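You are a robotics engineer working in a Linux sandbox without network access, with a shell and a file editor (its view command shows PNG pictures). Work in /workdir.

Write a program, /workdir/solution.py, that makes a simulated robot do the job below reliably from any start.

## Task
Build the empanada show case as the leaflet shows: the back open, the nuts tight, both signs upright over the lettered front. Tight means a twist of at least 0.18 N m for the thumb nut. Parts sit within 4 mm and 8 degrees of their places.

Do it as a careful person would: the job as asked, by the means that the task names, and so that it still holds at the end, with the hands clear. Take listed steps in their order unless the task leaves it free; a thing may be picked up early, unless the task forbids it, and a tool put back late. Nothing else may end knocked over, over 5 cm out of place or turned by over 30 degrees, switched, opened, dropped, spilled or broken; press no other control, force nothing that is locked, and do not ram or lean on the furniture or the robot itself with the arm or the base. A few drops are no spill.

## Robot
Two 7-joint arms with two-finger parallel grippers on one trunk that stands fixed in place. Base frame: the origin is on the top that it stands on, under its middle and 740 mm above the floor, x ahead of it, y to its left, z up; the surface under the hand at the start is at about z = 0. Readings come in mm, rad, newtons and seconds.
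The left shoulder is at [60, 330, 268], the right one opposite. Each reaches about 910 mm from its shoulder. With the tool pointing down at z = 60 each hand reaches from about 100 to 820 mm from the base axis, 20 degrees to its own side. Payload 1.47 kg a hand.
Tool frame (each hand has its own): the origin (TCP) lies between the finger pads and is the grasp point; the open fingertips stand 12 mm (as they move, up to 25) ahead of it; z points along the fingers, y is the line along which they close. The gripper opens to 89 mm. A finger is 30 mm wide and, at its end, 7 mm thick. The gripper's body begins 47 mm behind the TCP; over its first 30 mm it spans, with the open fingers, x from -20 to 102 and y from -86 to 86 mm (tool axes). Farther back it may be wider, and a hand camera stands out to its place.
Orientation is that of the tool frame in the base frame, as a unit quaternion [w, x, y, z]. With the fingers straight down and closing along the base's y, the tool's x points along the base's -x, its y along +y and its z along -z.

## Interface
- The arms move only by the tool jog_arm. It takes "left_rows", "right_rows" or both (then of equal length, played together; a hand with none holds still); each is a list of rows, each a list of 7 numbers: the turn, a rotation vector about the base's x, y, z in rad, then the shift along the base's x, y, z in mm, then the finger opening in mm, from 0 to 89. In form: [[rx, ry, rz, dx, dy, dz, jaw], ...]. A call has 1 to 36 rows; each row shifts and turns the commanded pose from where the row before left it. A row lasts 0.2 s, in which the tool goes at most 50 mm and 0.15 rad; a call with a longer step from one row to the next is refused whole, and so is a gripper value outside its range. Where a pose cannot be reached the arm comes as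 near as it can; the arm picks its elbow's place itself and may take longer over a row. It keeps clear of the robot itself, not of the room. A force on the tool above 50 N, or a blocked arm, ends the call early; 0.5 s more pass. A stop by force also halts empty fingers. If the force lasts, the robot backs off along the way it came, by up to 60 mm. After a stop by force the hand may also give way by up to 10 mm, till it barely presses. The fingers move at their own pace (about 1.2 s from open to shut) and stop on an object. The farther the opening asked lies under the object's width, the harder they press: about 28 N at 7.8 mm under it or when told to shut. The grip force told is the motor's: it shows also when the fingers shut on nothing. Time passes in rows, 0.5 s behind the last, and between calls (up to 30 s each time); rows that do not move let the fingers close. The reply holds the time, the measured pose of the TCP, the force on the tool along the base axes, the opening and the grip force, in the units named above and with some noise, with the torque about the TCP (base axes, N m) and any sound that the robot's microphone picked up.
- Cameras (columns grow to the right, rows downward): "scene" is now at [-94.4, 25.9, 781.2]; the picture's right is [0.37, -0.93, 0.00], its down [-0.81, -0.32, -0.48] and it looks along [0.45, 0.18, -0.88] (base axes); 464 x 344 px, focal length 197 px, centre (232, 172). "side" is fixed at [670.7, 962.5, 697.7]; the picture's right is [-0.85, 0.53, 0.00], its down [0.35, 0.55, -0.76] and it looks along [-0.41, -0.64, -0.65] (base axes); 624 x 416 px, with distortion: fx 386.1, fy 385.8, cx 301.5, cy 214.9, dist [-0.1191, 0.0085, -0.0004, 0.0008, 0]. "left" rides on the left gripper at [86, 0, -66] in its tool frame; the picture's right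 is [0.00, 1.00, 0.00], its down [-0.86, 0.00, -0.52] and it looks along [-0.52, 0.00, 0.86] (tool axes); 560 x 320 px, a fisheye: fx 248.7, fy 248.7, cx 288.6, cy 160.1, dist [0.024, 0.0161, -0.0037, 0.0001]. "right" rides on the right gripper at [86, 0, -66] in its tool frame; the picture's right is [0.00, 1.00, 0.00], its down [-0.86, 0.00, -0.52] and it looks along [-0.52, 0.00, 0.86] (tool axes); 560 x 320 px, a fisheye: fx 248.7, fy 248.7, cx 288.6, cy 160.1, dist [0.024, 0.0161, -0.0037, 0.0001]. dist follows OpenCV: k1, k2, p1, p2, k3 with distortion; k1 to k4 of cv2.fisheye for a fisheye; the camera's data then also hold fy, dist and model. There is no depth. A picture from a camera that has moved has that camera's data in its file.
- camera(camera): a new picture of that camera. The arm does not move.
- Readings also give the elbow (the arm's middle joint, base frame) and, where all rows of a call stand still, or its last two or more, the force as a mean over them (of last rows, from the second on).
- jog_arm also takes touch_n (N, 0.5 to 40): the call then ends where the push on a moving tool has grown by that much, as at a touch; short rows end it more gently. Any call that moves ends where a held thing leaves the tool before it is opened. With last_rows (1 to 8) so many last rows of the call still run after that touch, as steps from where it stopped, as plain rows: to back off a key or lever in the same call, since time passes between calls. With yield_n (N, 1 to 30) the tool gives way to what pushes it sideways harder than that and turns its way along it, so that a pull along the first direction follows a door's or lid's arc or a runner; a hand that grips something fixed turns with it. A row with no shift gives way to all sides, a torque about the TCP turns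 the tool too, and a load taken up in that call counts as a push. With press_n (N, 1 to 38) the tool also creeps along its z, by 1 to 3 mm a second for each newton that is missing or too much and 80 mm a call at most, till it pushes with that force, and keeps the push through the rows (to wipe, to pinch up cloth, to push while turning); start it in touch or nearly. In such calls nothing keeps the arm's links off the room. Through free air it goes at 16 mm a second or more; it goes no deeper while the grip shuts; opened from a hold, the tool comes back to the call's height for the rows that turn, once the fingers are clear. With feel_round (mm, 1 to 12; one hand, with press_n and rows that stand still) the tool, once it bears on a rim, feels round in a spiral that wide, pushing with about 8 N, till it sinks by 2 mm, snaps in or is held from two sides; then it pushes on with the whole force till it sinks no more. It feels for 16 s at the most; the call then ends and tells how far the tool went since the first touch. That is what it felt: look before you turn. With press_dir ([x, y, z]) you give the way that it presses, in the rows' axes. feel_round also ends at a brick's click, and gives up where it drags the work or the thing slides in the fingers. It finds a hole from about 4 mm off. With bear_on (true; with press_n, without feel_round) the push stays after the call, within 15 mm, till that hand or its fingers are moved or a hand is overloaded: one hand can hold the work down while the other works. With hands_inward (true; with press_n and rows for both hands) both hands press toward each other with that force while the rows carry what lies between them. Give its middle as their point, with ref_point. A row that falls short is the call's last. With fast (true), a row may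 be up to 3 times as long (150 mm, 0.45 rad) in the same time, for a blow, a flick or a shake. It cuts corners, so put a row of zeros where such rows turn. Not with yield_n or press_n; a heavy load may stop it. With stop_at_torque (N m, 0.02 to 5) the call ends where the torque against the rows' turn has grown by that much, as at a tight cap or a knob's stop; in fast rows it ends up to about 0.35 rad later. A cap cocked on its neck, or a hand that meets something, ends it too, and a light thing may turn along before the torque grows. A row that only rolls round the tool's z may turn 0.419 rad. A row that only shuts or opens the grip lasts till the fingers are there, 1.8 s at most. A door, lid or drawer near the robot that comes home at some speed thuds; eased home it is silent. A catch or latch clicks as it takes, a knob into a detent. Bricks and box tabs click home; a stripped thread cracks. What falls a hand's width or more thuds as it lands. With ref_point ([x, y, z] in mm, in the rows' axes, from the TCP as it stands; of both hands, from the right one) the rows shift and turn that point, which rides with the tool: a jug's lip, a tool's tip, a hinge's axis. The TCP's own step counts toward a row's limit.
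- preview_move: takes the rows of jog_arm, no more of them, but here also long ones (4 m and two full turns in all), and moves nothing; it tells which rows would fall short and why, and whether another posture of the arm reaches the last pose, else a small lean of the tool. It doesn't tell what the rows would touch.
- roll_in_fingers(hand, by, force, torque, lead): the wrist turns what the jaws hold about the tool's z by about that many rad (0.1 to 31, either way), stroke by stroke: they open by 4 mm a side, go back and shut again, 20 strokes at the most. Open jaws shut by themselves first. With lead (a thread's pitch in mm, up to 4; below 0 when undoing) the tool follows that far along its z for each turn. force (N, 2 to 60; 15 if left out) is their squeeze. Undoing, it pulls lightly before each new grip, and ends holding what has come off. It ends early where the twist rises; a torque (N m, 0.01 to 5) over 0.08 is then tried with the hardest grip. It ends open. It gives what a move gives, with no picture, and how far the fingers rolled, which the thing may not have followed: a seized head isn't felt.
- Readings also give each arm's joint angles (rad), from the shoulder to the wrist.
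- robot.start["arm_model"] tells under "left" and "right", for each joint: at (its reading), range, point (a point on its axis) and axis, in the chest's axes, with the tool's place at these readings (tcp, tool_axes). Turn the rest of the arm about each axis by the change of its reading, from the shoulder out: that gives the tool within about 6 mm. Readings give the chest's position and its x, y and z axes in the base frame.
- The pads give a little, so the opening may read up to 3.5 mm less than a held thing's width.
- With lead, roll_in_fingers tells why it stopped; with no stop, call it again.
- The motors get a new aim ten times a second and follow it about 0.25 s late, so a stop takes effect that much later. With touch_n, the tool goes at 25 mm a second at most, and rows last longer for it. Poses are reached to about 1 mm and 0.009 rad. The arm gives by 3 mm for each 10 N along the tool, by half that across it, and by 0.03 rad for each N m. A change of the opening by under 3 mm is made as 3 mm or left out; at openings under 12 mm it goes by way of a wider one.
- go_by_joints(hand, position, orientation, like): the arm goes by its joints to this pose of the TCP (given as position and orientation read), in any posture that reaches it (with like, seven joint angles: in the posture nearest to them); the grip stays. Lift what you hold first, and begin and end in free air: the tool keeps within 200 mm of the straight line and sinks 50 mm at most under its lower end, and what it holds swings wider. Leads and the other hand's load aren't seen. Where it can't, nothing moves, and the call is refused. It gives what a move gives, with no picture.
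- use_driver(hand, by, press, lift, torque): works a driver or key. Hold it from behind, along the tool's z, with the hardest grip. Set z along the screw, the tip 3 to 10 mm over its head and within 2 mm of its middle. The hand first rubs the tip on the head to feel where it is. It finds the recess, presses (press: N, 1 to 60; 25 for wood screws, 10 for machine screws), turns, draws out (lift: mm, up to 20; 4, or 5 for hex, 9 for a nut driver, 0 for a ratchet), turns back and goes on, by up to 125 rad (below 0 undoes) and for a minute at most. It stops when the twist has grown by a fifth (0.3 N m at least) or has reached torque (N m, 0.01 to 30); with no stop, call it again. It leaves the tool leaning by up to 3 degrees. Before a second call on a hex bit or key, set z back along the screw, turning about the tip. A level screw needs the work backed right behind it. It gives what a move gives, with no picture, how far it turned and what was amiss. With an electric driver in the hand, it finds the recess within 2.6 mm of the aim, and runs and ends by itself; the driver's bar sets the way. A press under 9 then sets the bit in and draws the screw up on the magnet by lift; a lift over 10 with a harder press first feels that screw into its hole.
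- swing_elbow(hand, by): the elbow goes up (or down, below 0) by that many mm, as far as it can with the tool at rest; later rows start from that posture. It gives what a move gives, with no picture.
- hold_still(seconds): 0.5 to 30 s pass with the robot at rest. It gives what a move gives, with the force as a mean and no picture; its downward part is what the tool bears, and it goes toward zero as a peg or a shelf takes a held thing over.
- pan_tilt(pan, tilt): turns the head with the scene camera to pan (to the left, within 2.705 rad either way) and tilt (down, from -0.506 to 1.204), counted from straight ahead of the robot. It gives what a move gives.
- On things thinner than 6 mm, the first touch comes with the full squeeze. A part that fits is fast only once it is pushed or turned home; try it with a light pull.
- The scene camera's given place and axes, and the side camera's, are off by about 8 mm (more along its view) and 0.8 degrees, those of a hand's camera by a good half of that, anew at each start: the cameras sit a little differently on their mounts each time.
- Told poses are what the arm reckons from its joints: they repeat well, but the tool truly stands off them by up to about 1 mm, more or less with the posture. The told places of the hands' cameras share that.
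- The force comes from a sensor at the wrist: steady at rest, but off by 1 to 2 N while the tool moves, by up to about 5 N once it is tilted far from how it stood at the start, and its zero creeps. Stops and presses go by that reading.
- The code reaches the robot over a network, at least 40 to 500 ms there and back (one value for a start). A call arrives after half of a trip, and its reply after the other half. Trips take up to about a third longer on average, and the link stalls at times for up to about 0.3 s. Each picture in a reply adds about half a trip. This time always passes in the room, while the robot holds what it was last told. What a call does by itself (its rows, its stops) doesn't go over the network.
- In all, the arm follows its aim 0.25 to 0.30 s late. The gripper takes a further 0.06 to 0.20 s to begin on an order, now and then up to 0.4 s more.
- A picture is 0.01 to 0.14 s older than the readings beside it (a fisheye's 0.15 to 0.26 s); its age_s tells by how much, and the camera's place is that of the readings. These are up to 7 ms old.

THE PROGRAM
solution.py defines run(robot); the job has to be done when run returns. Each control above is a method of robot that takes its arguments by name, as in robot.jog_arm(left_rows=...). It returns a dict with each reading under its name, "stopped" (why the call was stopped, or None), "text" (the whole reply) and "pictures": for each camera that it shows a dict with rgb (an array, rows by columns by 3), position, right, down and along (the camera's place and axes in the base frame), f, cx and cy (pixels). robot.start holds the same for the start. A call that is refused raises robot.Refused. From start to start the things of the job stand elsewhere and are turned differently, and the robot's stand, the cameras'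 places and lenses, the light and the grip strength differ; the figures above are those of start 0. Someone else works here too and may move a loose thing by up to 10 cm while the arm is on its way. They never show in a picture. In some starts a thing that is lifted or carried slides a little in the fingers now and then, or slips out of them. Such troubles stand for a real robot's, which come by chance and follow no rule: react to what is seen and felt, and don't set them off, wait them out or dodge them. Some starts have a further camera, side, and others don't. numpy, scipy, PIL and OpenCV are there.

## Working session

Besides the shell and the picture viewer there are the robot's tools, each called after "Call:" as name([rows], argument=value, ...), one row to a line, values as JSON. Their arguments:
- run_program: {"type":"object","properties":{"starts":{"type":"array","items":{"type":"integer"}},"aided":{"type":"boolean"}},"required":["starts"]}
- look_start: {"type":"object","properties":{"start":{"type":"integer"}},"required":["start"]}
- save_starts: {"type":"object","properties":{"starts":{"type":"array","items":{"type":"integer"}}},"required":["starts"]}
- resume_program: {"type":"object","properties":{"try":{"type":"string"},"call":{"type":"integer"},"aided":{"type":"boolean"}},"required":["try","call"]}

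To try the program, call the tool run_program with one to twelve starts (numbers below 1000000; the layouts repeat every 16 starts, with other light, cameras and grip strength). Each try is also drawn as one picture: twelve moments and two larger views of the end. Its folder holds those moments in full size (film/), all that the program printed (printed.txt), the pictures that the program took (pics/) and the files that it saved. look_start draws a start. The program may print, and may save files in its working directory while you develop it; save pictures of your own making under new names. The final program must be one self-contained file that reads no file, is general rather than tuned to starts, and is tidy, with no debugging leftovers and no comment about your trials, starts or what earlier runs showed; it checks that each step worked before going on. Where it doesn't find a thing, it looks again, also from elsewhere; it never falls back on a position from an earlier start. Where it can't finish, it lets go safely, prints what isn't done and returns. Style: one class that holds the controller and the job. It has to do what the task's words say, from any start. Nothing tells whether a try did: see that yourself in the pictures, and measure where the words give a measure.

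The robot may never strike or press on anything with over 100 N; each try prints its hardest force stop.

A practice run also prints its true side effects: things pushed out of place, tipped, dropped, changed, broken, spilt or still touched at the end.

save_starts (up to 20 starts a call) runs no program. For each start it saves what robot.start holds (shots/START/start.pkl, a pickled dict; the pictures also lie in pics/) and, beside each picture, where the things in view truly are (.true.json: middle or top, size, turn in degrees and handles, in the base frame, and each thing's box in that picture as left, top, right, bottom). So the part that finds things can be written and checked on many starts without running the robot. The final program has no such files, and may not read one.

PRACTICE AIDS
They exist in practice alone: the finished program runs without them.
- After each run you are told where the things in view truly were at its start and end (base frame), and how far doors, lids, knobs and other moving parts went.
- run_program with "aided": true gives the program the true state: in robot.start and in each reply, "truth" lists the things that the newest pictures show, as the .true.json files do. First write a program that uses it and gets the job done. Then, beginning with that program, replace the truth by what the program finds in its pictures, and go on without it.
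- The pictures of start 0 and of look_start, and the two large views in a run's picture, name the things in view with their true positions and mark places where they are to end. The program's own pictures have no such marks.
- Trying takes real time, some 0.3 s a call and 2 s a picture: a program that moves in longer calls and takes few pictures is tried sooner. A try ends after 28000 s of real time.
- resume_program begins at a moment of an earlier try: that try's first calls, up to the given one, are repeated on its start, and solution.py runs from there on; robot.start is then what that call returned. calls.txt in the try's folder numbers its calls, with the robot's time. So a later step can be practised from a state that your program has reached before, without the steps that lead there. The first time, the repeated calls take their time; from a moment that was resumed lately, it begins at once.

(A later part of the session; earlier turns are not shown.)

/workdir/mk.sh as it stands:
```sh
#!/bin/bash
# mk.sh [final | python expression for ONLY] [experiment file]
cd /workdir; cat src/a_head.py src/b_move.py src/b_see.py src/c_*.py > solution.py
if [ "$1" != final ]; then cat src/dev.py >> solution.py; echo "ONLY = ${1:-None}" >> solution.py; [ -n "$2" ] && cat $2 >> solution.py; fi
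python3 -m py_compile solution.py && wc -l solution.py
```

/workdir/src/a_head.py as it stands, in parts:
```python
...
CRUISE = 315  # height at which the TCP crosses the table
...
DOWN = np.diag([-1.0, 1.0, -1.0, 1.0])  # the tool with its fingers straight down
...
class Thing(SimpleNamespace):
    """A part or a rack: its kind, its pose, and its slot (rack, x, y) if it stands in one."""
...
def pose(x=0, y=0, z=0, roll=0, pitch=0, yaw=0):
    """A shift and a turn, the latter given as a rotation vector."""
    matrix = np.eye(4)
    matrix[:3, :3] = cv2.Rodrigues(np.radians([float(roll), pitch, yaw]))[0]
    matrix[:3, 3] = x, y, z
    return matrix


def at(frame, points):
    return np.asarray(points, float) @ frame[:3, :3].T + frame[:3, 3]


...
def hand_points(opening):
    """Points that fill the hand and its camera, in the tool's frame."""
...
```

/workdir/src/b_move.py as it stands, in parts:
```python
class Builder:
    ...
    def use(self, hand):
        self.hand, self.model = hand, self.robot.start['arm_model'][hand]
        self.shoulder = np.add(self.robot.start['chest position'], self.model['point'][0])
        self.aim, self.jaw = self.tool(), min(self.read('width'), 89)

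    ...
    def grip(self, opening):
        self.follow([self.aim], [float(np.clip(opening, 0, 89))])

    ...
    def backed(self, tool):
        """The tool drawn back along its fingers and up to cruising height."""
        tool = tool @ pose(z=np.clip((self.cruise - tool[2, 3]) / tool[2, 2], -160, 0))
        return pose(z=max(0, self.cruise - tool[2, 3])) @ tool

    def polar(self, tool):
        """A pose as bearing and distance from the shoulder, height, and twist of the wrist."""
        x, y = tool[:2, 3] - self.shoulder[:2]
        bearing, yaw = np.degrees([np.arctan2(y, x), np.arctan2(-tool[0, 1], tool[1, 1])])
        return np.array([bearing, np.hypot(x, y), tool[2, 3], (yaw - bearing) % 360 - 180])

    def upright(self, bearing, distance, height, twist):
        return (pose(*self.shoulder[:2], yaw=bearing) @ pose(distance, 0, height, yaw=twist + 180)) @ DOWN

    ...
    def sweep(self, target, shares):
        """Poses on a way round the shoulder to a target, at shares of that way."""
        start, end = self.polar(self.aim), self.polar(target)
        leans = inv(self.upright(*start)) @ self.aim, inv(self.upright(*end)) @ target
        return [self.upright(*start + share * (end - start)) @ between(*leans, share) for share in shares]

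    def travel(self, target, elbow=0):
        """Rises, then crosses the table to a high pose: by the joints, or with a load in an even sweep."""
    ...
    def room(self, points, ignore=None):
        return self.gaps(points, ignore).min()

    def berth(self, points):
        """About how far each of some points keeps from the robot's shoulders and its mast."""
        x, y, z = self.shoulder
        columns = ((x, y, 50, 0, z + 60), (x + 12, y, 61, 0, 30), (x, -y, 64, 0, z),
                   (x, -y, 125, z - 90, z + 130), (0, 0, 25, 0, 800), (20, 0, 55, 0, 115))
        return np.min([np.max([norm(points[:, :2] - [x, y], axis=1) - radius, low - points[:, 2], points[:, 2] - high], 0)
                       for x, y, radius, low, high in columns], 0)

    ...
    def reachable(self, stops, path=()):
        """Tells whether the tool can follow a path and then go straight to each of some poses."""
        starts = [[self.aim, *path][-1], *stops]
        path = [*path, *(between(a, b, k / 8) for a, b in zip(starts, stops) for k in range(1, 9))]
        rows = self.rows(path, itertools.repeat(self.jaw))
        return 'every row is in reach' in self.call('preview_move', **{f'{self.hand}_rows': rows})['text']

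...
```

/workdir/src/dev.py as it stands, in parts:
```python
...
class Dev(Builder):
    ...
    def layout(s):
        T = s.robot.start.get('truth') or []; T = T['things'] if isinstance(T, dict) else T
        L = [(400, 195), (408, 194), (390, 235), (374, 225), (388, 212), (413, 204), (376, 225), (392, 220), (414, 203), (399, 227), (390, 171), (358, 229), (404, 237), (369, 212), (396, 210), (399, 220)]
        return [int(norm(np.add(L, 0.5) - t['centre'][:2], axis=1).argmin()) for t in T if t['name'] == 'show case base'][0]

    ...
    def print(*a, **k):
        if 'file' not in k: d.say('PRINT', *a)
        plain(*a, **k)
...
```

Call:
run_program(starts=[3,51,67,11,0,2,4,5,6], aided=true)

```text
start 3: the program ran to its end; ended at 54 s after 69 calls; force stops 0; side effects: none; picture: runs/031_start3/film.png
truly, at the start (base frame, mm): show case base middle [374.0, 225.0, 84.0], turned -81.0 degrees; tea light middle [297.0, 13.0, 8.0], turned -105.0 degrees; tea light middle [426.0, 59.0, 8.0], turned -94.0 degrees; warming tray middle [394.0, -77.0, 10.0], turned -86.0 degrees; slotted post middle [217.0, -14.0, 68.0], turned -88.0 degrees; slotted post middle [219.0, -74.0, 68.0], turned -88.0 degrees; slotted post middle [220.0, -134.0, 68.0], turned -88.0 degrees; slotted post middle [222.0, -194.0, 68.0], turned -88.0 degrees; long pane middle [221.0, 528.0, 67.0], turned -99.0 degrees; short pane middle [169.0, 490.0, 67.0], turned -99.0 degrees; short pane middle [139.0, 586.0, 67.0], turned -99.0 degrees; show case roof middle [425.0, 509.0, 17.0], turned -105.0 degrees; black flavour sign middle [130.0, 95.0, 30.0], turned -67.0 degrees; yellow flavour sign middle [174.0, 114.0, 30.0], turned -67.0 degrees; thumb nut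 middle [135.0, 270.0, 7.0], turned -103.0 degrees; thumb nut middle [157.0, 322.0, 7.0], turned -100.0 degrees
truly, at the end (base frame, mm): show case base middle [374.0, 225.0, 84.0], turned -81.0 degrees; tea light middle [297.0, 13.0, 8.0], turned -105.0 degrees; tea light middle [426.0, 59.0, 8.0], turned -94.0 degrees; warming tray middle [394.0, -77.0, 10.0], turned -86.0 degrees; slotted post middle [217.0, -14.0, 68.0], turned -88.0 degrees; slotted post middle [219.0, -74.0, 68.0], turned -88.0 degrees; slotted post middle [220.0, -134.0, 68.0], turned -88.0 degrees; slotted post middle [222.0, -194.0, 68.0], turned -88.0 degrees; long pane middle [221.0, 528.0, 67.0], turned -99.0 degrees; short pane middle [169.0, 490.0, 67.0], turned -99.0 degrees; short pane middle [139.0, 586.0, 67.0], turned -99.0 degrees; show case roof middle [425.0, 509.0, 17.0], turned -105.0 degrees; black flavour sign middle [130.0, 95.0, 30.0], turned -67.0 degrees; yellow flavour sign middle [174.0, 114.0, 30.0], turned -67.0 degrees; thumb nut middle [135.0, 270.0, 7.0], turned -103.0 degrees; thumb nut middle [157.0, 322.0, 7.0], turned -100.0 degrees
shoulder [ 59.9 329.9 268.1]
(157.5, 322) left 0 j3 0.0 z532 ##....#... sl 26 tw 18
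(157.5, 322) left -0.7 j3 -0.7 z473 ##....#... sl 26 tw 18
(157.5, 322) left -1.3 j3 -0.8 z395 ##....#... sl 26 tw 18
(157.5, 322) left 0.7 j3 0.7 z303 ##....#... sl 26 tw 18
(157.5, 322) left 1.3 j3 0.8 z401 ##....#... sl 26 tw 18
(157.5, 322) right 0 j3 0.0 z536 .......... sl 32 tw -125
built 0
end 49.9 []

start 51: the program ran to its end; ended at 56 s after 70 calls; force stops 0; side effects: none; picture: runs/031_start51/film.png
truly, at the start (base frame, mm): show case base middle [374.0, 225.0, 84.0], turned -81.0 degrees; tea light middle [297.0, 13.0, 8.0], turned -105.0 degrees; tea light middle [426.0, 59.0, 8.0], turned -94.0 degrees; warming tray middle [394.0, -77.0, 10.0], turned -86.0 degrees; slotted post middle [217.0, -14.0, 68.0], turned -88.0 degrees; slotted post middle [219.0, -74.0, 68.0], turned -88.0 degrees; slotted post middle [220.0, -134.0, 68.0], turned -88.0 degrees; slotted post middle [222.0, -194.0, 68.0], turned -88.0 degrees; long pane middle [221.0, 528.0, 67.0], turned -99.0 degrees; short pane middle [169.0, 490.0, 67.0], turned -99.0 degrees; short pane middle [139.0, 586.0, 67.0], turned -99.0 degrees; show case roof middle [425.0, 509.0, 17.0], turned -105.0 degrees; black flavour sign middle [130.0, 95.0, 30.0], turned -67.0 degrees; yellow flavour sign middle [174.0, 114.0, 30.0], turned -67.0 degrees; thumb nut middle [135.0, 270.0, 7.0], turned -103.0 degrees; thumb nut middle [157.0, 322.0, 7.0], turned -100.0 degrees
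truly, at the end (base frame, mm): show case base middle [374.0, 225.0, 84.0], turned -81.0 degrees; tea light middle [297.0, 13.0, 8.0], turned -105.0 degrees; tea light middle [426.0, 59.0, 8.0], turned -94.0 degrees; warming tray middle [394.0, -77.0, 10.0], turned -86.0 degrees; slotted post middle [217.0, -14.0, 68.0], turned -88.0 degrees; slotted post middle [219.0, -74.0, 68.0], turned -88.0 degrees; slotted post middle [220.0, -134.0, 68.0], turned -88.0 degrees; slotted post middle [222.0, -194.0, 68.0], turned -88.0 degrees; long pane middle [221.0, 528.0, 67.0], turned -99.0 degrees; short pane middle [169.0, 490.0, 67.0], turned -99.0 degrees; short pane middle [139.0, 586.0, 67.0], turned -99.0 degrees; show case roof middle [425.0, 509.0, 17.0], turned -105.0 degrees; black flavour sign middle [130.0, 95.0, 30.0], turned -67.0 degrees; yellow flavour sign middle [174.0, 114.0, 30.0], turned -67.0 degrees; thumb nut middle [135.0, 270.0, 7.0], turned -103.0 degrees; thumb nut middle [157.0, 322.0, 7.0], turned -100.0 degrees
shoulder [ 60.1 330.  267.9]
(157.5, 322) left 0 j3 -0.0 z533 ##....#... sl 26 tw 18
(157.5, 322) left -0.7 j3 -0.7 z473 ##....#... sl 26 tw 18
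(157.5, 322) left -1.3 j3 -0.8 z396 ##....#... sl 26 tw 18
(157.5, 322) left 0.7 j3 0.7 z304 ##....#... sl 26 tw 18
(157.5, 322) left 1.3 j3 0.8 z400 ##....#... sl 26 tw 18
(157.5, 322) right 0 j3 0.1 z536 .......... sl 32 tw -125
built 0
end 52.3 []

start 67: the program ran to its end; ended at 62 s after 70 calls; force stops 0; side effects: none; picture: runs/031_start67/film.png
truly, at the start (base frame, mm): show case base middle [374.0, 225.0, 84.0], turned -81.0 degrees; tea light middle [297.0, 13.0, 8.0], turned -105.0 degrees; tea light middle [426.0, 59.0, 8.0], turned -94.0 degrees; warming tray middle [394.0, -77.0, 10.0], turned -86.0 degrees; slotted post middle [217.0, -14.0, 68.0], turned -88.0 degrees; slotted post middle [219.0, -74.0, 68.0], turned -88.0 degrees; slotted post middle [220.0, -134.0, 68.0], turned -88.0 degrees; slotted post middle [222.0, -194.0, 68.0], turned -88.0 degrees; long pane middle [221.0, 528.0, 67.0], turned -99.0 degrees; short pane middle [169.0, 490.0, 67.0], turned -99.0 degrees; short pane middle [139.0, 586.0, 67.0], turned -99.0 degrees; show case roof middle [425.0, 509.0, 17.0], turned -105.0 degrees; black flavour sign middle [130.0, 95.0, 30.0], turned -67.0 degrees; yellow flavour sign middle [174.0, 114.0, 30.0], turned -67.0 degrees; thumb nut middle [135.0, 270.0, 7.0], turned -103.0 degrees; thumb nut middle [157.0, 322.0, 7.0], turned -100.0 degrees
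truly, at the end (base frame, mm): show case base middle [374.0, 225.0, 84.0], turned -81.0 degrees; tea light middle [297.0, 13.0, 8.0], turned -105.0 degrees; tea light middle [426.0, 59.0, 8.0], turned -94.0 degrees; warming tray middle [394.0, -77.0, 10.0], turned -86.0 degrees; slotted post middle [217.0, -14.0, 68.0], turned -88.0 degrees; slotted post middle [219.0, -74.0, 68.0], turned -88.0 degrees; slotted post middle [220.0, -134.0, 68.0], turned -88.0 degrees; slotted post middle [222.0, -194.0, 68.0], turned -88.0 degrees; long pane middle [221.0, 528.0, 67.0], turned -99.0 degrees; short pane middle [169.0, 490.0, 67.0], turned -99.0 degrees; short pane middle [139.0, 586.0, 67.0], turned -99.0 degrees; show case roof middle [425.0, 509.0, 17.0], turned -105.0 degrees; black flavour sign middle [130.0, 95.0, 30.0], turned -67.0 degrees; yellow flavour sign middle [174.0, 114.0, 30.0], turned -67.0 degrees; thumb nut middle [135.0, 270.0, 7.0], turned -103.0 degrees; thumb nut middle [157.0, 322.0, 7.0], turned -100.0 degrees
shoulder [ 60.1 329.8 267.9]
(157.5, 322) left 0 j3 0.0 z532 ##....#... sl 26 tw 18
(157.5, 322) left -0.7 j3 -0.7 z472 ##....#... sl 26 tw 18
(157.5, 322) left -1.3 j3 -0.8 z396 ##....#... sl 26 tw 18
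(157.5, 322) left 0.7 j3 0.7 z304 ##....#... sl 26 tw 18
(157.5, 322) left 1.3 j3 0.8 z399 ##....#... sl 26 tw 18
(157.5, 322) right 0 j3 0.0 z535 .......... sl 32 tw -125
built 0
end 56.8 []

start 11: the program ran to its end; ended at 31 s after 69 calls; force stops 0; side effects: none; picture: runs/031_start11/film.png
truly, at the start (base frame, mm): show case base middle [358.0, 229.0, 84.0], turned -88.0 degrees; tea light middle [271.0, 40.0, 8.0], turned -80.0 degrees; tea light middle [355.0, 36.0, 8.0], turned -94.0 degrees; warming tray middle [342.0, -82.0, 10.0], turned -102.0 degrees; slotted post middle [210.0, -76.0, 68.0], turned -125.0 degrees; slotted post middle [176.0, -125.0, 68.0], turned -125.0 degrees; slotted post middle [142.0, -175.0, 68.0], turned -125.0 degrees; slotted post middle [108.0, -224.0, 68.0], turned -125.0 degrees; long pane middle [201.0, 524.0, 67.0], turned -99.0 degrees; short pane middle [150.0, 487.0, 67.0], turned -99.0 degrees; short pane middle [118.0, 582.0, 67.0], turned -99.0 degrees; show case roof middle [459.0, 507.0, 17.0], turned -93.0 degrees; black flavour sign middle [141.0, 74.0, 30.0], turned -128.0 degrees; yellow flavour sign middle [179.0, 45.0, 30.0], turned -128.0 degrees; thumb nut middle [62.0, 245.0, 7.0], turned -99.0 degrees; thumb nut middle [197.0, 300.0, 7.0], turned -88.0 degrees
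truly, at the end (base frame, mm): show case base middle [358.0, 229.0, 84.0], turned -88.0 degrees; tea light middle [271.0, 40.0, 8.0], turned -80.0 degrees; tea light middle [355.0, 36.0, 8.0], turned -94.0 degrees; warming tray middle [342.0, -82.0, 10.0], turned -102.0 degrees; slotted post middle [210.0, -76.0, 68.0], turned -125.0 degrees; slotted post middle [176.0, -125.0, 68.0], turned -125.0 degrees; slotted post middle [142.0, -175.0, 68.0], turned -125.0 degrees; slotted post middle [108.0, -224.0, 68.0], turned -125.0 degrees; long pane middle [201.0, 524.0, 67.0], turned -99.0 degrees; short pane middle [150.0, 487.0, 67.0], turned -99.0 degrees; short pane middle [118.0, 582.0, 67.0], turned -99.0 degrees; show case roof middle [459.0, 507.0, 17.0], turned -93.0 degrees; black flavour sign middle [141.0, 74.0, 30.0], turned -128.0 degrees; yellow flavour sign middle [179.0, 45.0, 30.0], turned -128.0 degrees; thumb nut middle [62.0, 245.0, 7.0], turned -99.0 degrees; thumb nut middle [197.0, 300.0, 7.0], turned -88.0 degrees
shoulder [ 60.2 330.  267.8]
(62, 245) left 0 j3 0.0 z545 #.#.#.##.# sl 32 tw 12
(62, 245) left -0.7 j3 -0.7 z496 #.#.#.##.# sl 32 tw 12
(62, 245) left -1.3 j3 -0.9 z418 #.#.#.##.# sl 32 tw 12
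(62, 245) left 0.7 j3 0.7 z504 #.#.#.##.# sl 32 tw 12
(62, 245) left 1.3 j3 0.9 z398 #.#.#.##.# sl 32 tw 12
(62, 245) right 0 j3 0.1 z564 .......... sl 32 tw -134
built 0
end 30.1 []

start 0: the program ran to its end; ended at 35 s after 69 calls; force stops 0; side effects: none; picture: runs/031_start0/film.png
truly, at the start (base frame, mm): show case base middle [400.0, 195.0, 84.0], turned -93.0 degrees; tea light middle [331.0, 29.0, 8.0], turned -100.0 degrees; tea light middle [449.0, 29.0, 8.0], turned -87.0 degrees; warming tray middle [391.0, -110.0, 10.0], turned -112.0 degrees; slotted post middle [130.0, -38.0, 68.0], turned -79.0 degrees; slotted post middle [141.0, -97.0, 68.0], turned -79.0 degrees; slotted post middle [152.0, -156.0, 68.0], turned -79.0 degrees; slotted post middle [164.0, -215.0, 68.0], turned -79.0 degrees; long pane middle [208.0, 504.0, 67.0], turned -121.0 degrees; short pane middle [146.0, 488.0, 67.0], turned -121.0 degrees; short pane middle [154.0, 589.0, 67.0], turned -121.0 degrees; show case roof middle [456.0, 511.0, 17.0], turned -103.0 degrees; black flavour sign middle [189.0, 78.0, 30.0], turned -63.0 degrees; yellow flavour sign middle [232.0, 100.0, 30.0], turned -63.0 degrees; thumb nut middle [102.0, 246.0, 7.0], turned -112.0 degrees; thumb nut middle [252.0, 221.0, 7.0], turned -89.0 degrees
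truly, at the end (base frame, mm): show case base middle [400.0, 195.0, 84.0], turned -93.0 degrees; tea light middle [331.0, 29.0, 8.0], turned -100.0 degrees; tea light middle [449.0, 29.0, 8.0], turned -87.0 degrees; warming tray middle [391.0, -110.0, 10.0], turned -112.0 degrees; slotted post middle [130.0, -38.0, 68.0], turned -79.0 degrees; slotted post middle [141.0, -97.0, 68.0], turned -79.0 degrees; slotted post middle [152.0, -156.0, 68.0], turned -79.0 degrees; slotted post middle [164.0, -215.0, 68.0], turned -79.0 degrees; long pane middle [208.0, 504.0, 67.0], turned -121.0 degrees; short pane middle [146.0, 488.0, 67.0], turned -121.0 degrees; short pane middle [154.0, 589.0, 67.0], turned -121.0 degrees; show case roof middle [456.0, 511.0, 17.0], turned -103.0 degrees; black flavour sign middle [189.0, 78.0, 30.0], turned -63.0 degrees; yellow flavour sign middle [232.0, 100.0, 30.0], turned -63.0 degrees; thumb nut middle [102.0, 246.0, 7.0], turned -112.0 degrees; thumb nut middle [252.0, 221.0, 7.0], turned -89.0 degrees
shoulder [ 60.1 329.9 268. ]
(102, 246) left 0 j3 0.0 z548 ########## sl 32 tw -10
(102, 246) left -0.7 j3 -0.6 z522 ########## sl 32 tw -10
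(102, 246) left -1.3 j3 -0.9 z428 ########## sl 32 tw -10
(102, 246) left 0.7 j3 0.7 z510 ########## sl 32 tw -10
(102, 246) left 1.3 j3 0.9 z413 ########## sl 32 tw -10
(102, 246) right 0 j3 0.2 z563 #......... sl 32 tw -130
built 0
end 34.2 []

start 2: the program ran to its end; ended at 48 s after 70 calls; force stops 0; side effects: none; picture: runs/031_start2/film.png
truly, at the start (base frame, mm): show case base middle [390.0, 235.0, 84.0], turned -84.0 degrees; tea light middle [250.0, 164.0, 8.0], turned -72.0 degrees; tea light middle [263.0, 29.0, 8.0], turned -104.0 degrees; warming tray middle [375.0, -147.0, 10.0], turned -57.0 degrees; slotted post middle [189.0, -9.0, 68.0], turned -93.0 degrees; slotted post middle [187.0, -69.0, 68.0], turned -93.0 degrees; slotted post middle [184.0, -129.0, 68.0], turned -93.0 degrees; slotted post middle [181.0, -189.0, 68.0], turned -93.0 degrees; long pane middle [241.0, 539.0, 67.0], turned -108.0 degrees; short pane middle [184.0, 510.0, 67.0], turned -108.0 degrees; short pane middle [168.0, 609.0, 67.0], turned -108.0 degrees; show case roof middle [444.0, 520.0, 17.0], turned -97.0 degrees; black flavour sign middle [133.0, 99.0, 30.0], turned -78.0 degrees; yellow flavour sign middle [179.0, 109.0, 30.0], turned -78.0 degrees; thumb nut middle [94.0, 250.0, 7.0], turned -89.0 degrees; thumb nut middle [256.0, 362.0, 7.0], turned -75.0 degrees
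truly, at the end (base frame, mm): show case base middle [390.0, 235.0, 84.0], turned -84.0 degrees; tea light middle [250.0, 164.0, 8.0], turned -72.0 degrees; tea light middle [263.0, 29.0, 8.0], turned -104.0 degrees; warming tray middle [375.0, -147.0, 10.0], turned -57.0 degrees; slotted post middle [189.0, -9.0, 68.0], turned -93.0 degrees; slotted post middle [187.0, -69.0, 68.0], turned -93.0 degrees; slotted post middle [184.0, -129.0, 68.0], turned -93.0 degrees; slotted post middle [181.0, -189.0, 68.0], turned -93.0 degrees; long pane middle [241.0, 539.0, 67.0], turned -108.0 degrees; short pane middle [184.0, 510.0, 67.0], turned -108.0 degrees; short pane middle [168.0, 609.0, 67.0], turned -108.0 degrees; show case roof middle [444.0, 520.0, 17.0], turned -97.0 degrees; black flavour sign middle [133.0, 99.0, 30.0], turned -78.0 degrees; yellow flavour sign middle [179.0, 109.0, 30.0], turned -78.0 degrees; thumb nut middle [94.0, 250.0, 7.0], turned -89.0 degrees; thumb nut middle [256.0, 362.0, 7.0], turned -75.0 degrees
shoulder [ 59.9 329.9 268.1]
(135, 270) left 0 j3 0.0 z550 #######.## sl 32 tw -5
(135, 270) left -0.7 j3 -0.6 z523 #######.## sl 32 tw -5
(135, 270) left -1.3 j3 -0.9 z398 #######.## sl 32 tw -5
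(135, 270) left 0.7 j3 0.7 z517 #######.## sl 32 tw -5
(135, 270) left 1.3 j3 0.9 z398 #######.## sl 32 tw -5
(135, 270) right 0 j3 0.2 z556 ##........ sl 32 tw -127
built 0
end 44.8 []

start 4: the program ran to its end; ended at 33 s after 60 calls; force stops 0; side effects: none; picture: runs/031_start4/film.png
truly, at the start (base frame, mm): show case base middle [388.0, 212.0, 84.0], turned -80.0 degrees; tea light middle [274.0, 28.0, 8.0], turned -95.0 degrees; tea light middle [468.0, 32.0, 8.0], turned -98.0 degrees; warming tray middle [364.0, -116.0, 10.0], turned -96.0 degrees; slotted post middle [195.0, -62.0, 68.0], turned -75.0 degrees; slotted post middle [210.0, -120.0, 68.0], turned -75.0 degrees; slotted post middle [225.0, -178.0, 68.0], turned -75.0 degrees; slotted post middle [240.0, -236.0, 68.0], turned -75.0 degrees; long pane middle [195.0, 554.0, 67.0], turned -64.0 degrees; short pane middle [174.0, 494.0, 67.0], turned -64.0 degrees; short pane middle [94.0, 554.0, 67.0], turned -64.0 degrees; show case roof middle [501.0, 510.0, 17.0], turned -119.0 degrees; black flavour sign middle [134.0, 104.0, 30.0], turned -79.0 degrees; yellow flavour sign middle [181.0, 113.0, 30.0], turned -79.0 degrees; thumb nut middle [237.0, 314.0, 7.0], turned -78.0 degrees; thumb nut middle [181.0, 366.0, 7.0], turned -85.0 degrees
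truly, at the end (base frame, mm): show case base middle [388.0, 212.0, 84.0], turned -80.0 degrees; tea light middle [274.0, 28.0, 8.0], turned -95.0 degrees; tea light middle [468.0, 32.0, 8.0], turned -98.0 degrees; warming tray middle [364.0, -116.0, 10.0], turned -96.0 degrees; slotted post middle [195.0, -62.0, 68.0], turned -75.0 degrees; slotted post middle [210.0, -120.0, 68.0], turned -75.0 degrees; slotted post middle [225.0, -178.0, 68.0], turned -75.0 degrees; slotted post middle [240.0, -236.0, 68.0], turned -75.0 degrees; long pane middle [195.0, 554.0, 67.0], turned -64.0 degrees; short pane middle [174.0, 494.0, 67.0], turned -64.0 degrees; short pane middle [94.0, 554.0, 67.0], turned -64.0 degrees; show case roof middle [501.0, 510.0, 17.0], turned -119.0 degrees; black flavour sign middle [134.0, 104.0, 30.0], turned -79.0 degrees; yellow flavour sign middle [181.0, 113.0, 30.0], turned -79.0 degrees; thumb nut middle [237.0, 314.0, 7.0], turned -78.0 degrees; thumb nut middle [181.0, 366.0, 7.0], turned -85.0 degrees
shoulder [ 59.9 330.  268.1]
(140, 380) left 0 j3 0.0 z550 ########.. sl 32 tw -1
(140, 380) left -0.7 j3 -0.7 z520 ########.. sl 32 tw -1
(140, 380) left -1.3 j3 -0.9 z412 ########.. sl 32 tw -1
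(140, 380) left 0.7 j3 0.7 z522 ########.. sl 32 tw -1
(140, 380) left 1.3 j3 0.9 z425 ########.. sl 32 tw -1
Traceback (most recent call last):
  File "solution.py", line 1617, in follow
    return super().follow(path, jaws, **o)
           ~~~~~~~~~~~~~~^^^^^^^^^^^^^^^^^
  File "solution.py", line 454, in follow
    raise OutOfReach('the arm could not reach')
<run_path>.OutOfReach: the arm could not reach

built 0
end 33.4 []

start 5: the program ran to its end; ended at 33 s after 68 calls; force stops 0; side effects: none; picture: runs/031_start5/film.png
truly, at the start (base frame, mm): show case base middle [413.0, 204.0, 84.0], turned -93.0 degrees; tea light middle [310.0, -16.0, 8.0], turned -100.0 degrees; tea light middle [425.0, 9.0, 8.0], turned -87.0 degrees; warming tray middle [421.0, -125.0, 10.0], turned -89.0 degrees; slotted post middle [221.0, -33.0, 68.0], turned -106.0 degrees; slotted post middle [204.0, -90.0, 68.0], turned -106.0 degrees; slotted post middle [188.0, -148.0, 68.0], turned -106.0 degrees; slotted post middle [171.0, -206.0, 68.0], turned -106.0 degrees; long pane middle [251.0, 569.0, 67.0], turned -70.0 degrees; short pane middle [224.0, 512.0, 67.0], turned -70.0 degrees; short pane middle [151.0, 581.0, 67.0], turned -70.0 degrees; show case roof middle [449.0, 522.0, 17.0], turned -70.0 degrees; black flavour sign middle [165.0, 70.0, 30.0], turned -105.0 degrees; yellow flavour sign middle [212.0, 57.0, 30.0], turned -105.0 degrees; thumb nut middle [194.0, 358.0, 7.0], turned -111.0 degrees; thumb nut middle [279.0, 335.0, 7.0], turned -103.0 degrees
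truly, at the end (base frame, mm): show case base middle [413.0, 204.0, 84.0], turned -93.0 degrees; tea light middle [310.0, -16.0, 8.0], turned -100.0 degrees; tea light middle [425.0, 9.0, 8.0], turned -87.0 degrees; warming tray middle [421.0, -125.0, 10.0], turned -89.0 degrees; slotted post middle [221.0, -33.0, 68.0], turned -106.0 degrees; slotted post middle [204.0, -90.0, 68.0], turned -106.0 degrees; slotted post middle [188.0, -148.0, 68.0], turned -106.0 degrees; slotted post middle [171.0, -206.0, 68.0], turned -106.0 degrees; long pane middle [251.0, 569.0, 67.0], turned -70.0 degrees; short pane middle [224.0, 512.0, 67.0], turned -70.0 degrees; short pane middle [151.0, 581.0, 67.0], turned -70.0 degrees; show case roof middle [449.0, 522.0, 17.0], turned -70.0 degrees; black flavour sign middle [165.0, 70.0, 30.0], turned -105.0 degrees; yellow flavour sign middle [212.0, 57.0, 30.0], turned -105.0 degrees; thumb nut middle [194.0, 358.0, 7.0], turned -111.0 degrees; thumb nut middle [279.0, 335.0, 7.0], turned -103.0 degrees
shoulder [ 60.1 330.  268. ]
(150, 300) left 0 j3 0.0 z550 ########.. sl 32 tw 3
(150, 300) left -0.7 j3 -0.7 z521 ########.. sl 32 tw 3
(150, 300) left -1.3 j3 -0.9 z424 ########.. sl 32 tw 3
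(150, 300) left 0.7 j3 0.7 z511 ########.. sl 32 tw 3
(150, 300) left 1.3 j3 0.9 z421 ########.. sl 32 tw 3
(150, 300) right 0 j3 0.0 z454 #......... sl 32 tw -95
built 0
end 31.5 []

start 6: the program ran to its end; ended at 56 s after 61 calls; force stops 0; side effects: none; picture: runs/031_start6/film.png
truly, at the start (base frame, mm): show case base middle [376.0, 225.0, 84.0], turned -81.0 degrees; tea light middle [317.0, 41.0, 8.0], turned -80.0 degrees; tea light middle [443.0, 30.0, 8.0], turned -82.0 degrees; warming tray middle [291.0, -137.0, 10.0], turned -97.0 degrees; slotted post middle [119.0, 18.0, 68.0], turned -93.0 degrees; slotted post middle [116.0, -41.0, 68.0], turned -93.0 degrees; slotted post middle [113.0, -101.0, 68.0], turned -93.0 degrees; slotted post middle [109.0, -161.0, 68.0], turned -93.0 degrees; long pane middle [254.0, 547.0, 67.0], turned -79.0 degrees; short pane middle [218.0, 495.0, 67.0], turned -79.0 degrees; short pane middle [157.0, 575.0, 67.0], turned -79.0 degrees; show case roof middle [423.0, 542.0, 17.0], turned -70.0 degrees; black flavour sign middle [182.0, 61.0, 30.0], turned -84.0 degrees; yellow flavour sign middle [229.0, 66.0, 30.0], turned -84.0 degrees; thumb nut middle [170.0, 375.0, 7.0], turned -75.0 degrees; thumb nut middle [221.0, 300.0, 7.0], turned -99.0 degrees
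truly, at the end (base frame, mm): show case base middle [376.0, 225.0, 84.0], turned -81.0 degrees; tea light middle [317.0, 41.0, 8.0], turned -80.0 degrees; tea light middle [443.0, 30.0, 8.0], turned -82.0 degrees; warming tray middle [291.0, -137.0, 10.0], turned -97.0 degrees; slotted post middle [119.0, 18.0, 68.0], turned -93.0 degrees; slotted post middle [116.0, -41.0, 68.0], turned -93.0 degrees; slotted post middle [113.0, -101.0, 68.0], turned -93.0 degrees; slotted post middle [109.0, -161.0, 68.0], turned -93.0 degrees; long pane middle [254.0, 547.0, 67.0], turned -79.0 degrees; short pane middle [218.0, 495.0, 67.0], turned -79.0 degrees; short pane middle [157.0, 575.0, 67.0], turned -79.0 degrees; show case roof middle [423.0, 542.0, 17.0], turned -70.0 degrees; black flavour sign middle [182.0, 61.0, 30.0], turned -84.0 degrees; yellow flavour sign middle [229.0, 66.0, 30.0], turned -84.0 degrees; thumb nut middle [170.0, 375.0, 7.0], turned -75.0 degrees; thumb nut middle [221.0, 300.0, 7.0], turned -99.0 degrees
shoulder [ 60.  330.1 267.9]
(100, 420) left 0 j3 -0.0 z551 ########## sl 32 tw 8
(100, 420) left -0.7 j3 -0.7 z520 ########## sl 32 tw 8
(100, 420) left -1.3 j3 -0.9 z410 ########## sl 32 tw 8
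(100, 420) left 0.7 j3 0.6 z526 ########## sl 32 tw 8
(100, 420) left 1.3 j3 0.9 z432 ########## sl 32 tw 8
Traceback (most recent call last):
  File "solution.py", line 1617, in follow
    return super().follow(path, jaws, **o)
           ~~~~~~~~~~~~~~^^^^^^^^^^^^^^^^^
  File "solution.py", line 454, in follow
    raise OutOfReach('the arm could not reach')
<run_path>.OutOfReach: the arm could not reach

built 0
end 56.1 []
```

```bash
cd /workdir && cp bak/030/src/b_move.py src/b_move.py && cat > x7.py <<'E'
WALL = 500
def job(s):
    T = s.robot.start['truth']; T = T['things'] if isinstance(T, dict) else T
    s.case = pose(374, 225, yaw=-81)
    s.use('right'); s.travel(s.upright(-65, 470, CRUISE + 85, 35)); s.use('left')
    jaw = {3: 36, 11: 46, 0: 62, 2: 89}[s.layout()]
    nut = Thing('nut', pose(157.5, 322)); s.loose = [nut]; s.grip(jaw); print('jaw', jaw)
    def mk(lean, shift, turn): return nut.where @ pose(z=28.5, yaw=turn) @ pose(z=(8 - shift) * np.sin(np.radians(lean)) - 23.5, pitch=lean) @ pose(-shift, 0, 25) @ DOWN
    s.travel(s.backed(min((mk(30, 3, t) for t in range(0, 360, 15)), key=lambda t: abs(s.polar(t)[3] - 10) - t[0, 3] * 5)))
    for lean in (22, 26, 32, 38):
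        for shift in (0, 4, 8):
            R = sorted((t for t in (mk(l, shift * np.sign(l), t) if l > 0 else nut.where @ pose(z=28.5, yaw=t) @ pose(z=(8 - shift) * np.sin(np.radians(lean)) - 23.5, pitch=l) @ pose(shift, 0, 25) @ DOWN for l in (lean, -lean) for t in range(0, 360, 15)) if t[0, 2] < 0 and abs(s.polar(t)[3]) < 50), key=lambda t: s.polar(t)[3])
            ok = [s.reachable([t, s.backed(t)], s.sweep(s.backed(t), np.linspace(0.2, 1, 5))) for t in R]
            print(lean, shift, *['%d%s%d/%d' % (s.polar(t)[3], '.#'[k], s.berth(at(t, hand_points(jaw))).min(), min(s.room(at(t, hand_points(jaw)), nut), at(t, [115, 0, -47])[2])) for k, t in zip(ok, R)])
Dev.run = job
E
./mk.sh None x7.py
```

```text
1683 solution.py
```

Call:
run_program(starts=[3,11,0,2], aided=true)

```text
start 3: the program ran to its end; ended at 13 s after 5 calls; force stops 0; side effects: none; picture: runs/032_start3/film.png
truly, at the start (base frame, mm): show case base middle [374.0, 225.0, 84.0], turned -81.0 degrees; tea light middle [297.0, 13.0, 8.0], turned -105.0 degrees; tea light middle [426.0, 59.0, 8.0], turned -94.0 degrees; warming tray middle [394.0, -77.0, 10.0], turned -86.0 degrees; slotted post middle [217.0, -14.0, 68.0], turned -88.0 degrees; slotted post middle [219.0, -74.0, 68.0], turned -88.0 degrees; slotted post middle [220.0, -134.0, 68.0], turned -88.0 degrees; slotted post middle [222.0, -194.0, 68.0], turned -88.0 degrees; long pane middle [221.0, 528.0, 67.0], turned -99.0 degrees; short pane middle [169.0, 490.0, 67.0], turned -99.0 degrees; short pane middle [139.0, 586.0, 67.0], turned -99.0 degrees; show case roof middle [425.0, 509.0, 17.0], turned -105.0 degrees; black flavour sign middle [130.0, 95.0, 30.0], turned -67.0 degrees;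 yellow flavour sign middle [174.0, 114.0, 30.0], turned -67.0 degrees; thumb nut middle [135.0, 270.0, 7.0], turned -103.0 degrees; thumb nut middle [157.0, 322.0, 7.0], turned -100.0 degrees
truly, at the end (base frame, mm): show case base middle [374.0, 225.0, 84.0], turned -81.0 degrees; tea light middle [297.0, 13.0, 8.0], turned -105.0 degrees; tea light middle [426.0, 59.0, 8.0], turned -94.0 degrees; warming tray middle [394.0, -77.0, 10.0], turned -86.0 degrees; slotted post middle [217.0, -14.0, 68.0], turned -88.0 degrees; slotted post middle [219.0, -74.0, 68.0], turned -88.0 degrees; slotted post middle [220.0, -134.0, 68.0], turned -88.0 degrees; slotted post middle [222.0, -194.0, 68.0], turned -88.0 degrees; long pane middle [221.0, 528.0, 67.0], turned -99.0 degrees; short pane middle [169.0, 490.0, 67.0], turned -99.0 degrees; short pane middle [139.0, 586.0, 67.0], turned -99.0 degrees; show case roof middle [425.0, 509.0, 17.0], turned -105.0 degrees; black flavour sign middle [130.0, 95.0, 30.0], turned -67.0 degrees; yellow flavour sign middle [174.0, 114.0, 30.0], turned -67.0 degrees; thumb nut middle [135.0, 270.0, 7.0], turned -103.0 degrees; thumb nut middle [157.0, 322.0, 7.0], turned -100.0 degrees
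jaw 36
Traceback (most recent call last):
  File "solution.py", line 1617, in follow
    return super().follow(path, jaws, **o)
           ~~~~~~~~~~~~~~^^^^^^^^^^^^^^^^^
  File "solution.py", line 454, in follow
    raise OutOfReach('the arm could not reach')
<run_path>.OutOfReach: the arm could not reach

built 0
end 12.9 []

start 11: the program ran to its end; ended at 11 s after 5 calls; force stops 0; side effects: none; picture: runs/032_start11/film.png
truly, at the start (base frame, mm): show case base middle [358.0, 229.0, 84.0], turned -88.0 degrees; tea light middle [271.0, 40.0, 8.0], turned -80.0 degrees; tea light middle [355.0, 36.0, 8.0], turned -94.0 degrees; warming tray middle [342.0, -82.0, 10.0], turned -102.0 degrees; slotted post middle [210.0, -76.0, 68.0], turned -125.0 degrees; slotted post middle [176.0, -125.0, 68.0], turned -125.0 degrees; slotted post middle [142.0, -175.0, 68.0], turned -125.0 degrees; slotted post middle [108.0, -224.0, 68.0], turned -125.0 degrees; long pane middle [201.0, 524.0, 67.0], turned -99.0 degrees; short pane middle [150.0, 487.0, 67.0], turned -99.0 degrees; short pane middle [118.0, 582.0, 67.0], turned -99.0 degrees; show case roof middle [459.0, 507.0, 17.0], turned -93.0 degrees; black flavour sign middle [141.0, 74.0, 30.0], turned -128.0 degrees; yellow flavour sign middle [179.0, 45.0, 30.0], turned -128.0 degrees; thumb nut middle [62.0, 245.0, 7.0], turned -99.0 degrees; thumb nut middle [197.0, 300.0, 7.0], turned -88.0 degrees
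truly, at the end (base frame, mm): show case base middle [358.0, 229.0, 84.0], turned -88.0 degrees; tea light middle [271.0, 40.0, 8.0], turned -80.0 degrees; tea light middle [355.0, 36.0, 8.0], turned -94.0 degrees; warming tray middle [342.0, -82.0, 10.0], turned -102.0 degrees; slotted post middle [210.0, -76.0, 68.0], turned -125.0 degrees; slotted post middle [176.0, -125.0, 68.0], turned -125.0 degrees; slotted post middle [142.0, -175.0, 68.0], turned -125.0 degrees; slotted post middle [108.0, -224.0, 68.0], turned -125.0 degrees; long pane middle [201.0, 524.0, 67.0], turned -99.0 degrees; short pane middle [150.0, 487.0, 67.0], turned -99.0 degrees; short pane middle [118.0, 582.0, 67.0], turned -99.0 degrees; show case roof middle [459.0, 507.0, 17.0], turned -93.0 degrees; black flavour sign middle [141.0, 74.0, 30.0], turned -128.0 degrees; yellow flavour sign middle [179.0, 45.0, 30.0], turned -128.0 degrees; thumb nut middle [62.0, 245.0, 7.0], turned -99.0 degrees; thumb nut middle [197.0, 300.0, 7.0], turned -88.0 degrees
jaw 46
Traceback (most recent call last):
  File "solution.py", line 1617, in follow
    return super().follow(path, jaws, **o)
           ~~~~~~~~~~~~~~^^^^^^^^^^^^^^^^^
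  File "solution.py", line 454, in follow
    raise OutOfReach('the arm could not reach')
<run_path>.OutOfReach: the arm could not reach

built 0
end 10.9 []

start 0: the program ran to its end; ended at 11 s after 5 calls; force stops 0; side effects: none; picture: runs/032_start0/film.png
truly, at the start (base frame, mm): show case base middle [400.0, 195.0, 84.0], turned -93.0 degrees; tea light middle [331.0, 29.0, 8.0], turned -100.0 degrees; tea light middle [449.0, 29.0, 8.0], turned -87.0 degrees; warming tray middle [391.0, -110.0, 10.0], turned -112.0 degrees; slotted post middle [130.0, -38.0, 68.0], turned -79.0 degrees; slotted post middle [141.0, -97.0, 68.0], turned -79.0 degrees; slotted post middle [152.0, -156.0, 68.0], turned -79.0 degrees; slotted post middle [164.0, -215.0, 68.0], turned -79.0 degrees; long pane middle [208.0, 504.0, 67.0], turned -121.0 degrees; short pane middle [146.0, 488.0, 67.0], turned -121.0 degrees; short pane middle [154.0, 589.0, 67.0], turned -121.0 degrees; show case roof middle [456.0, 511.0, 17.0], turned -103.0 degrees; black flavour sign middle [189.0, 78.0, 30.0], turned -63.0 degrees; yellow flavour sign middle [232.0, 100.0, 30.0], turned -63.0 degrees; thumb nut middle [102.0, 246.0, 7.0], turned -112.0 degrees; thumb nut middle [252.0, 221.0, 7.0], turned -89.0 degrees
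truly, at the end (base frame, mm): show case base middle [400.0, 195.0, 84.0], turned -93.0 degrees; tea light middle [331.0, 29.0, 8.0], turned -100.0 degrees; tea light middle [449.0, 29.0, 8.0], turned -87.0 degrees; warming tray middle [391.0, -110.0, 10.0], turned -112.0 degrees; slotted post middle [130.0, -38.0, 68.0], turned -79.0 degrees; slotted post middle [141.0, -97.0, 68.0], turned -79.0 degrees; slotted post middle [152.0, -156.0, 68.0], turned -79.0 degrees; slotted post middle [164.0, -215.0, 68.0], turned -79.0 degrees; long pane middle [208.0, 504.0, 67.0], turned -121.0 degrees; short pane middle [146.0, 488.0, 67.0], turned -121.0 degrees; short pane middle [154.0, 589.0, 67.0], turned -121.0 degrees; show case roof middle [456.0, 511.0, 17.0], turned -103.0 degrees; black flavour sign middle [189.0, 78.0, 30.0], turned -63.0 degrees; yellow flavour sign middle [232.0, 100.0, 30.0], turned -63.0 degrees; thumb nut middle [102.0, 246.0, 7.0], turned -112.0 degrees; thumb nut middle [252.0, 221.0, 7.0], turned -89.0 degrees
jaw 62
Traceback (most recent call last):
  File "solution.py", line 1617, in follow
    return super().follow(path, jaws, **o)
           ~~~~~~~~~~~~~~^^^^^^^^^^^^^^^^^
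  File "solution.py", line 454, in follow
    raise OutOfReach('the arm could not reach')
<run_path>.OutOfReach: the arm could not reach

built 0
end 10.9 []

start 2: the program ran to its end; ended at 11 s after 6 calls; force stops 0; side effects: none; picture: runs/032_start2/film.png
truly, at the start (base frame, mm): show case base middle [390.0, 235.0, 84.0], turned -84.0 degrees; tea light middle [250.0, 164.0, 8.0], turned -72.0 degrees; tea light middle [263.0, 29.0, 8.0], turned -104.0 degrees; warming tray middle [375.0, -147.0, 10.0], turned -57.0 degrees; slotted post middle [189.0, -9.0, 68.0], turned -93.0 degrees; slotted post middle [187.0, -69.0, 68.0], turned -93.0 degrees; slotted post middle [184.0, -129.0, 68.0], turned -93.0 degrees; slotted post middle [181.0, -189.0, 68.0], turned -93.0 degrees; long pane middle [241.0, 539.0, 67.0], turned -108.0 degrees; short pane middle [184.0, 510.0, 67.0], turned -108.0 degrees; short pane middle [168.0, 609.0, 67.0], turned -108.0 degrees; show case roof middle [444.0, 520.0, 17.0], turned -97.0 degrees; black flavour sign middle [133.0, 99.0, 30.0], turned -78.0 degrees; yellow flavour sign middle [179.0, 109.0, 30.0], turned -78.0 degrees; thumb nut middle [94.0, 250.0, 7.0], turned -89.0 degrees; thumb nut middle [256.0, 362.0, 7.0], turned -75.0 degrees
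truly, at the end (base frame, mm): show case base middle [390.0, 235.0, 84.0], turned -84.0 degrees; tea light middle [250.0, 164.0, 8.0], turned -72.0 degrees; tea light middle [263.0, 29.0, 8.0], turned -104.0 degrees; warming tray middle [375.0, -147.0, 10.0], turned -57.0 degrees; slotted post middle [189.0, -9.0, 68.0], turned -93.0 degrees; slotted post middle [187.0, -69.0, 68.0], turned -93.0 degrees; slotted post middle [184.0, -129.0, 68.0], turned -93.0 degrees; slotted post middle [181.0, -189.0, 68.0], turned -93.0 degrees; long pane middle [241.0, 539.0, 67.0], turned -108.0 degrees; short pane middle [184.0, 510.0, 67.0], turned -108.0 degrees; short pane middle [168.0, 609.0, 67.0], turned -108.0 degrees; show case roof middle [444.0, 520.0, 17.0], turned -97.0 degrees; black flavour sign middle [133.0, 99.0, 30.0], turned -78.0 degrees; yellow flavour sign middle [179.0, 109.0, 30.0], turned -78.0 degrees; thumb nut middle [94.0, 250.0, 7.0], turned -89.0 degrees; thumb nut middle [256.0, 362.0, 7.0], turned -75.0 degrees
jaw 89
Traceback (most recent call last):
  File "solution.py", line 1617, in follow
    return super().follow(path, jaws, **o)
           ~~~~~~~~~~~~~~^^^^^^^^^^^^^^^^^
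  File "solution.py", line 454, in follow
    raise OutOfReach('the arm could not reach')
<run_path>.OutOfReach: the arm could not reach

built 0
end 11.3 []
```

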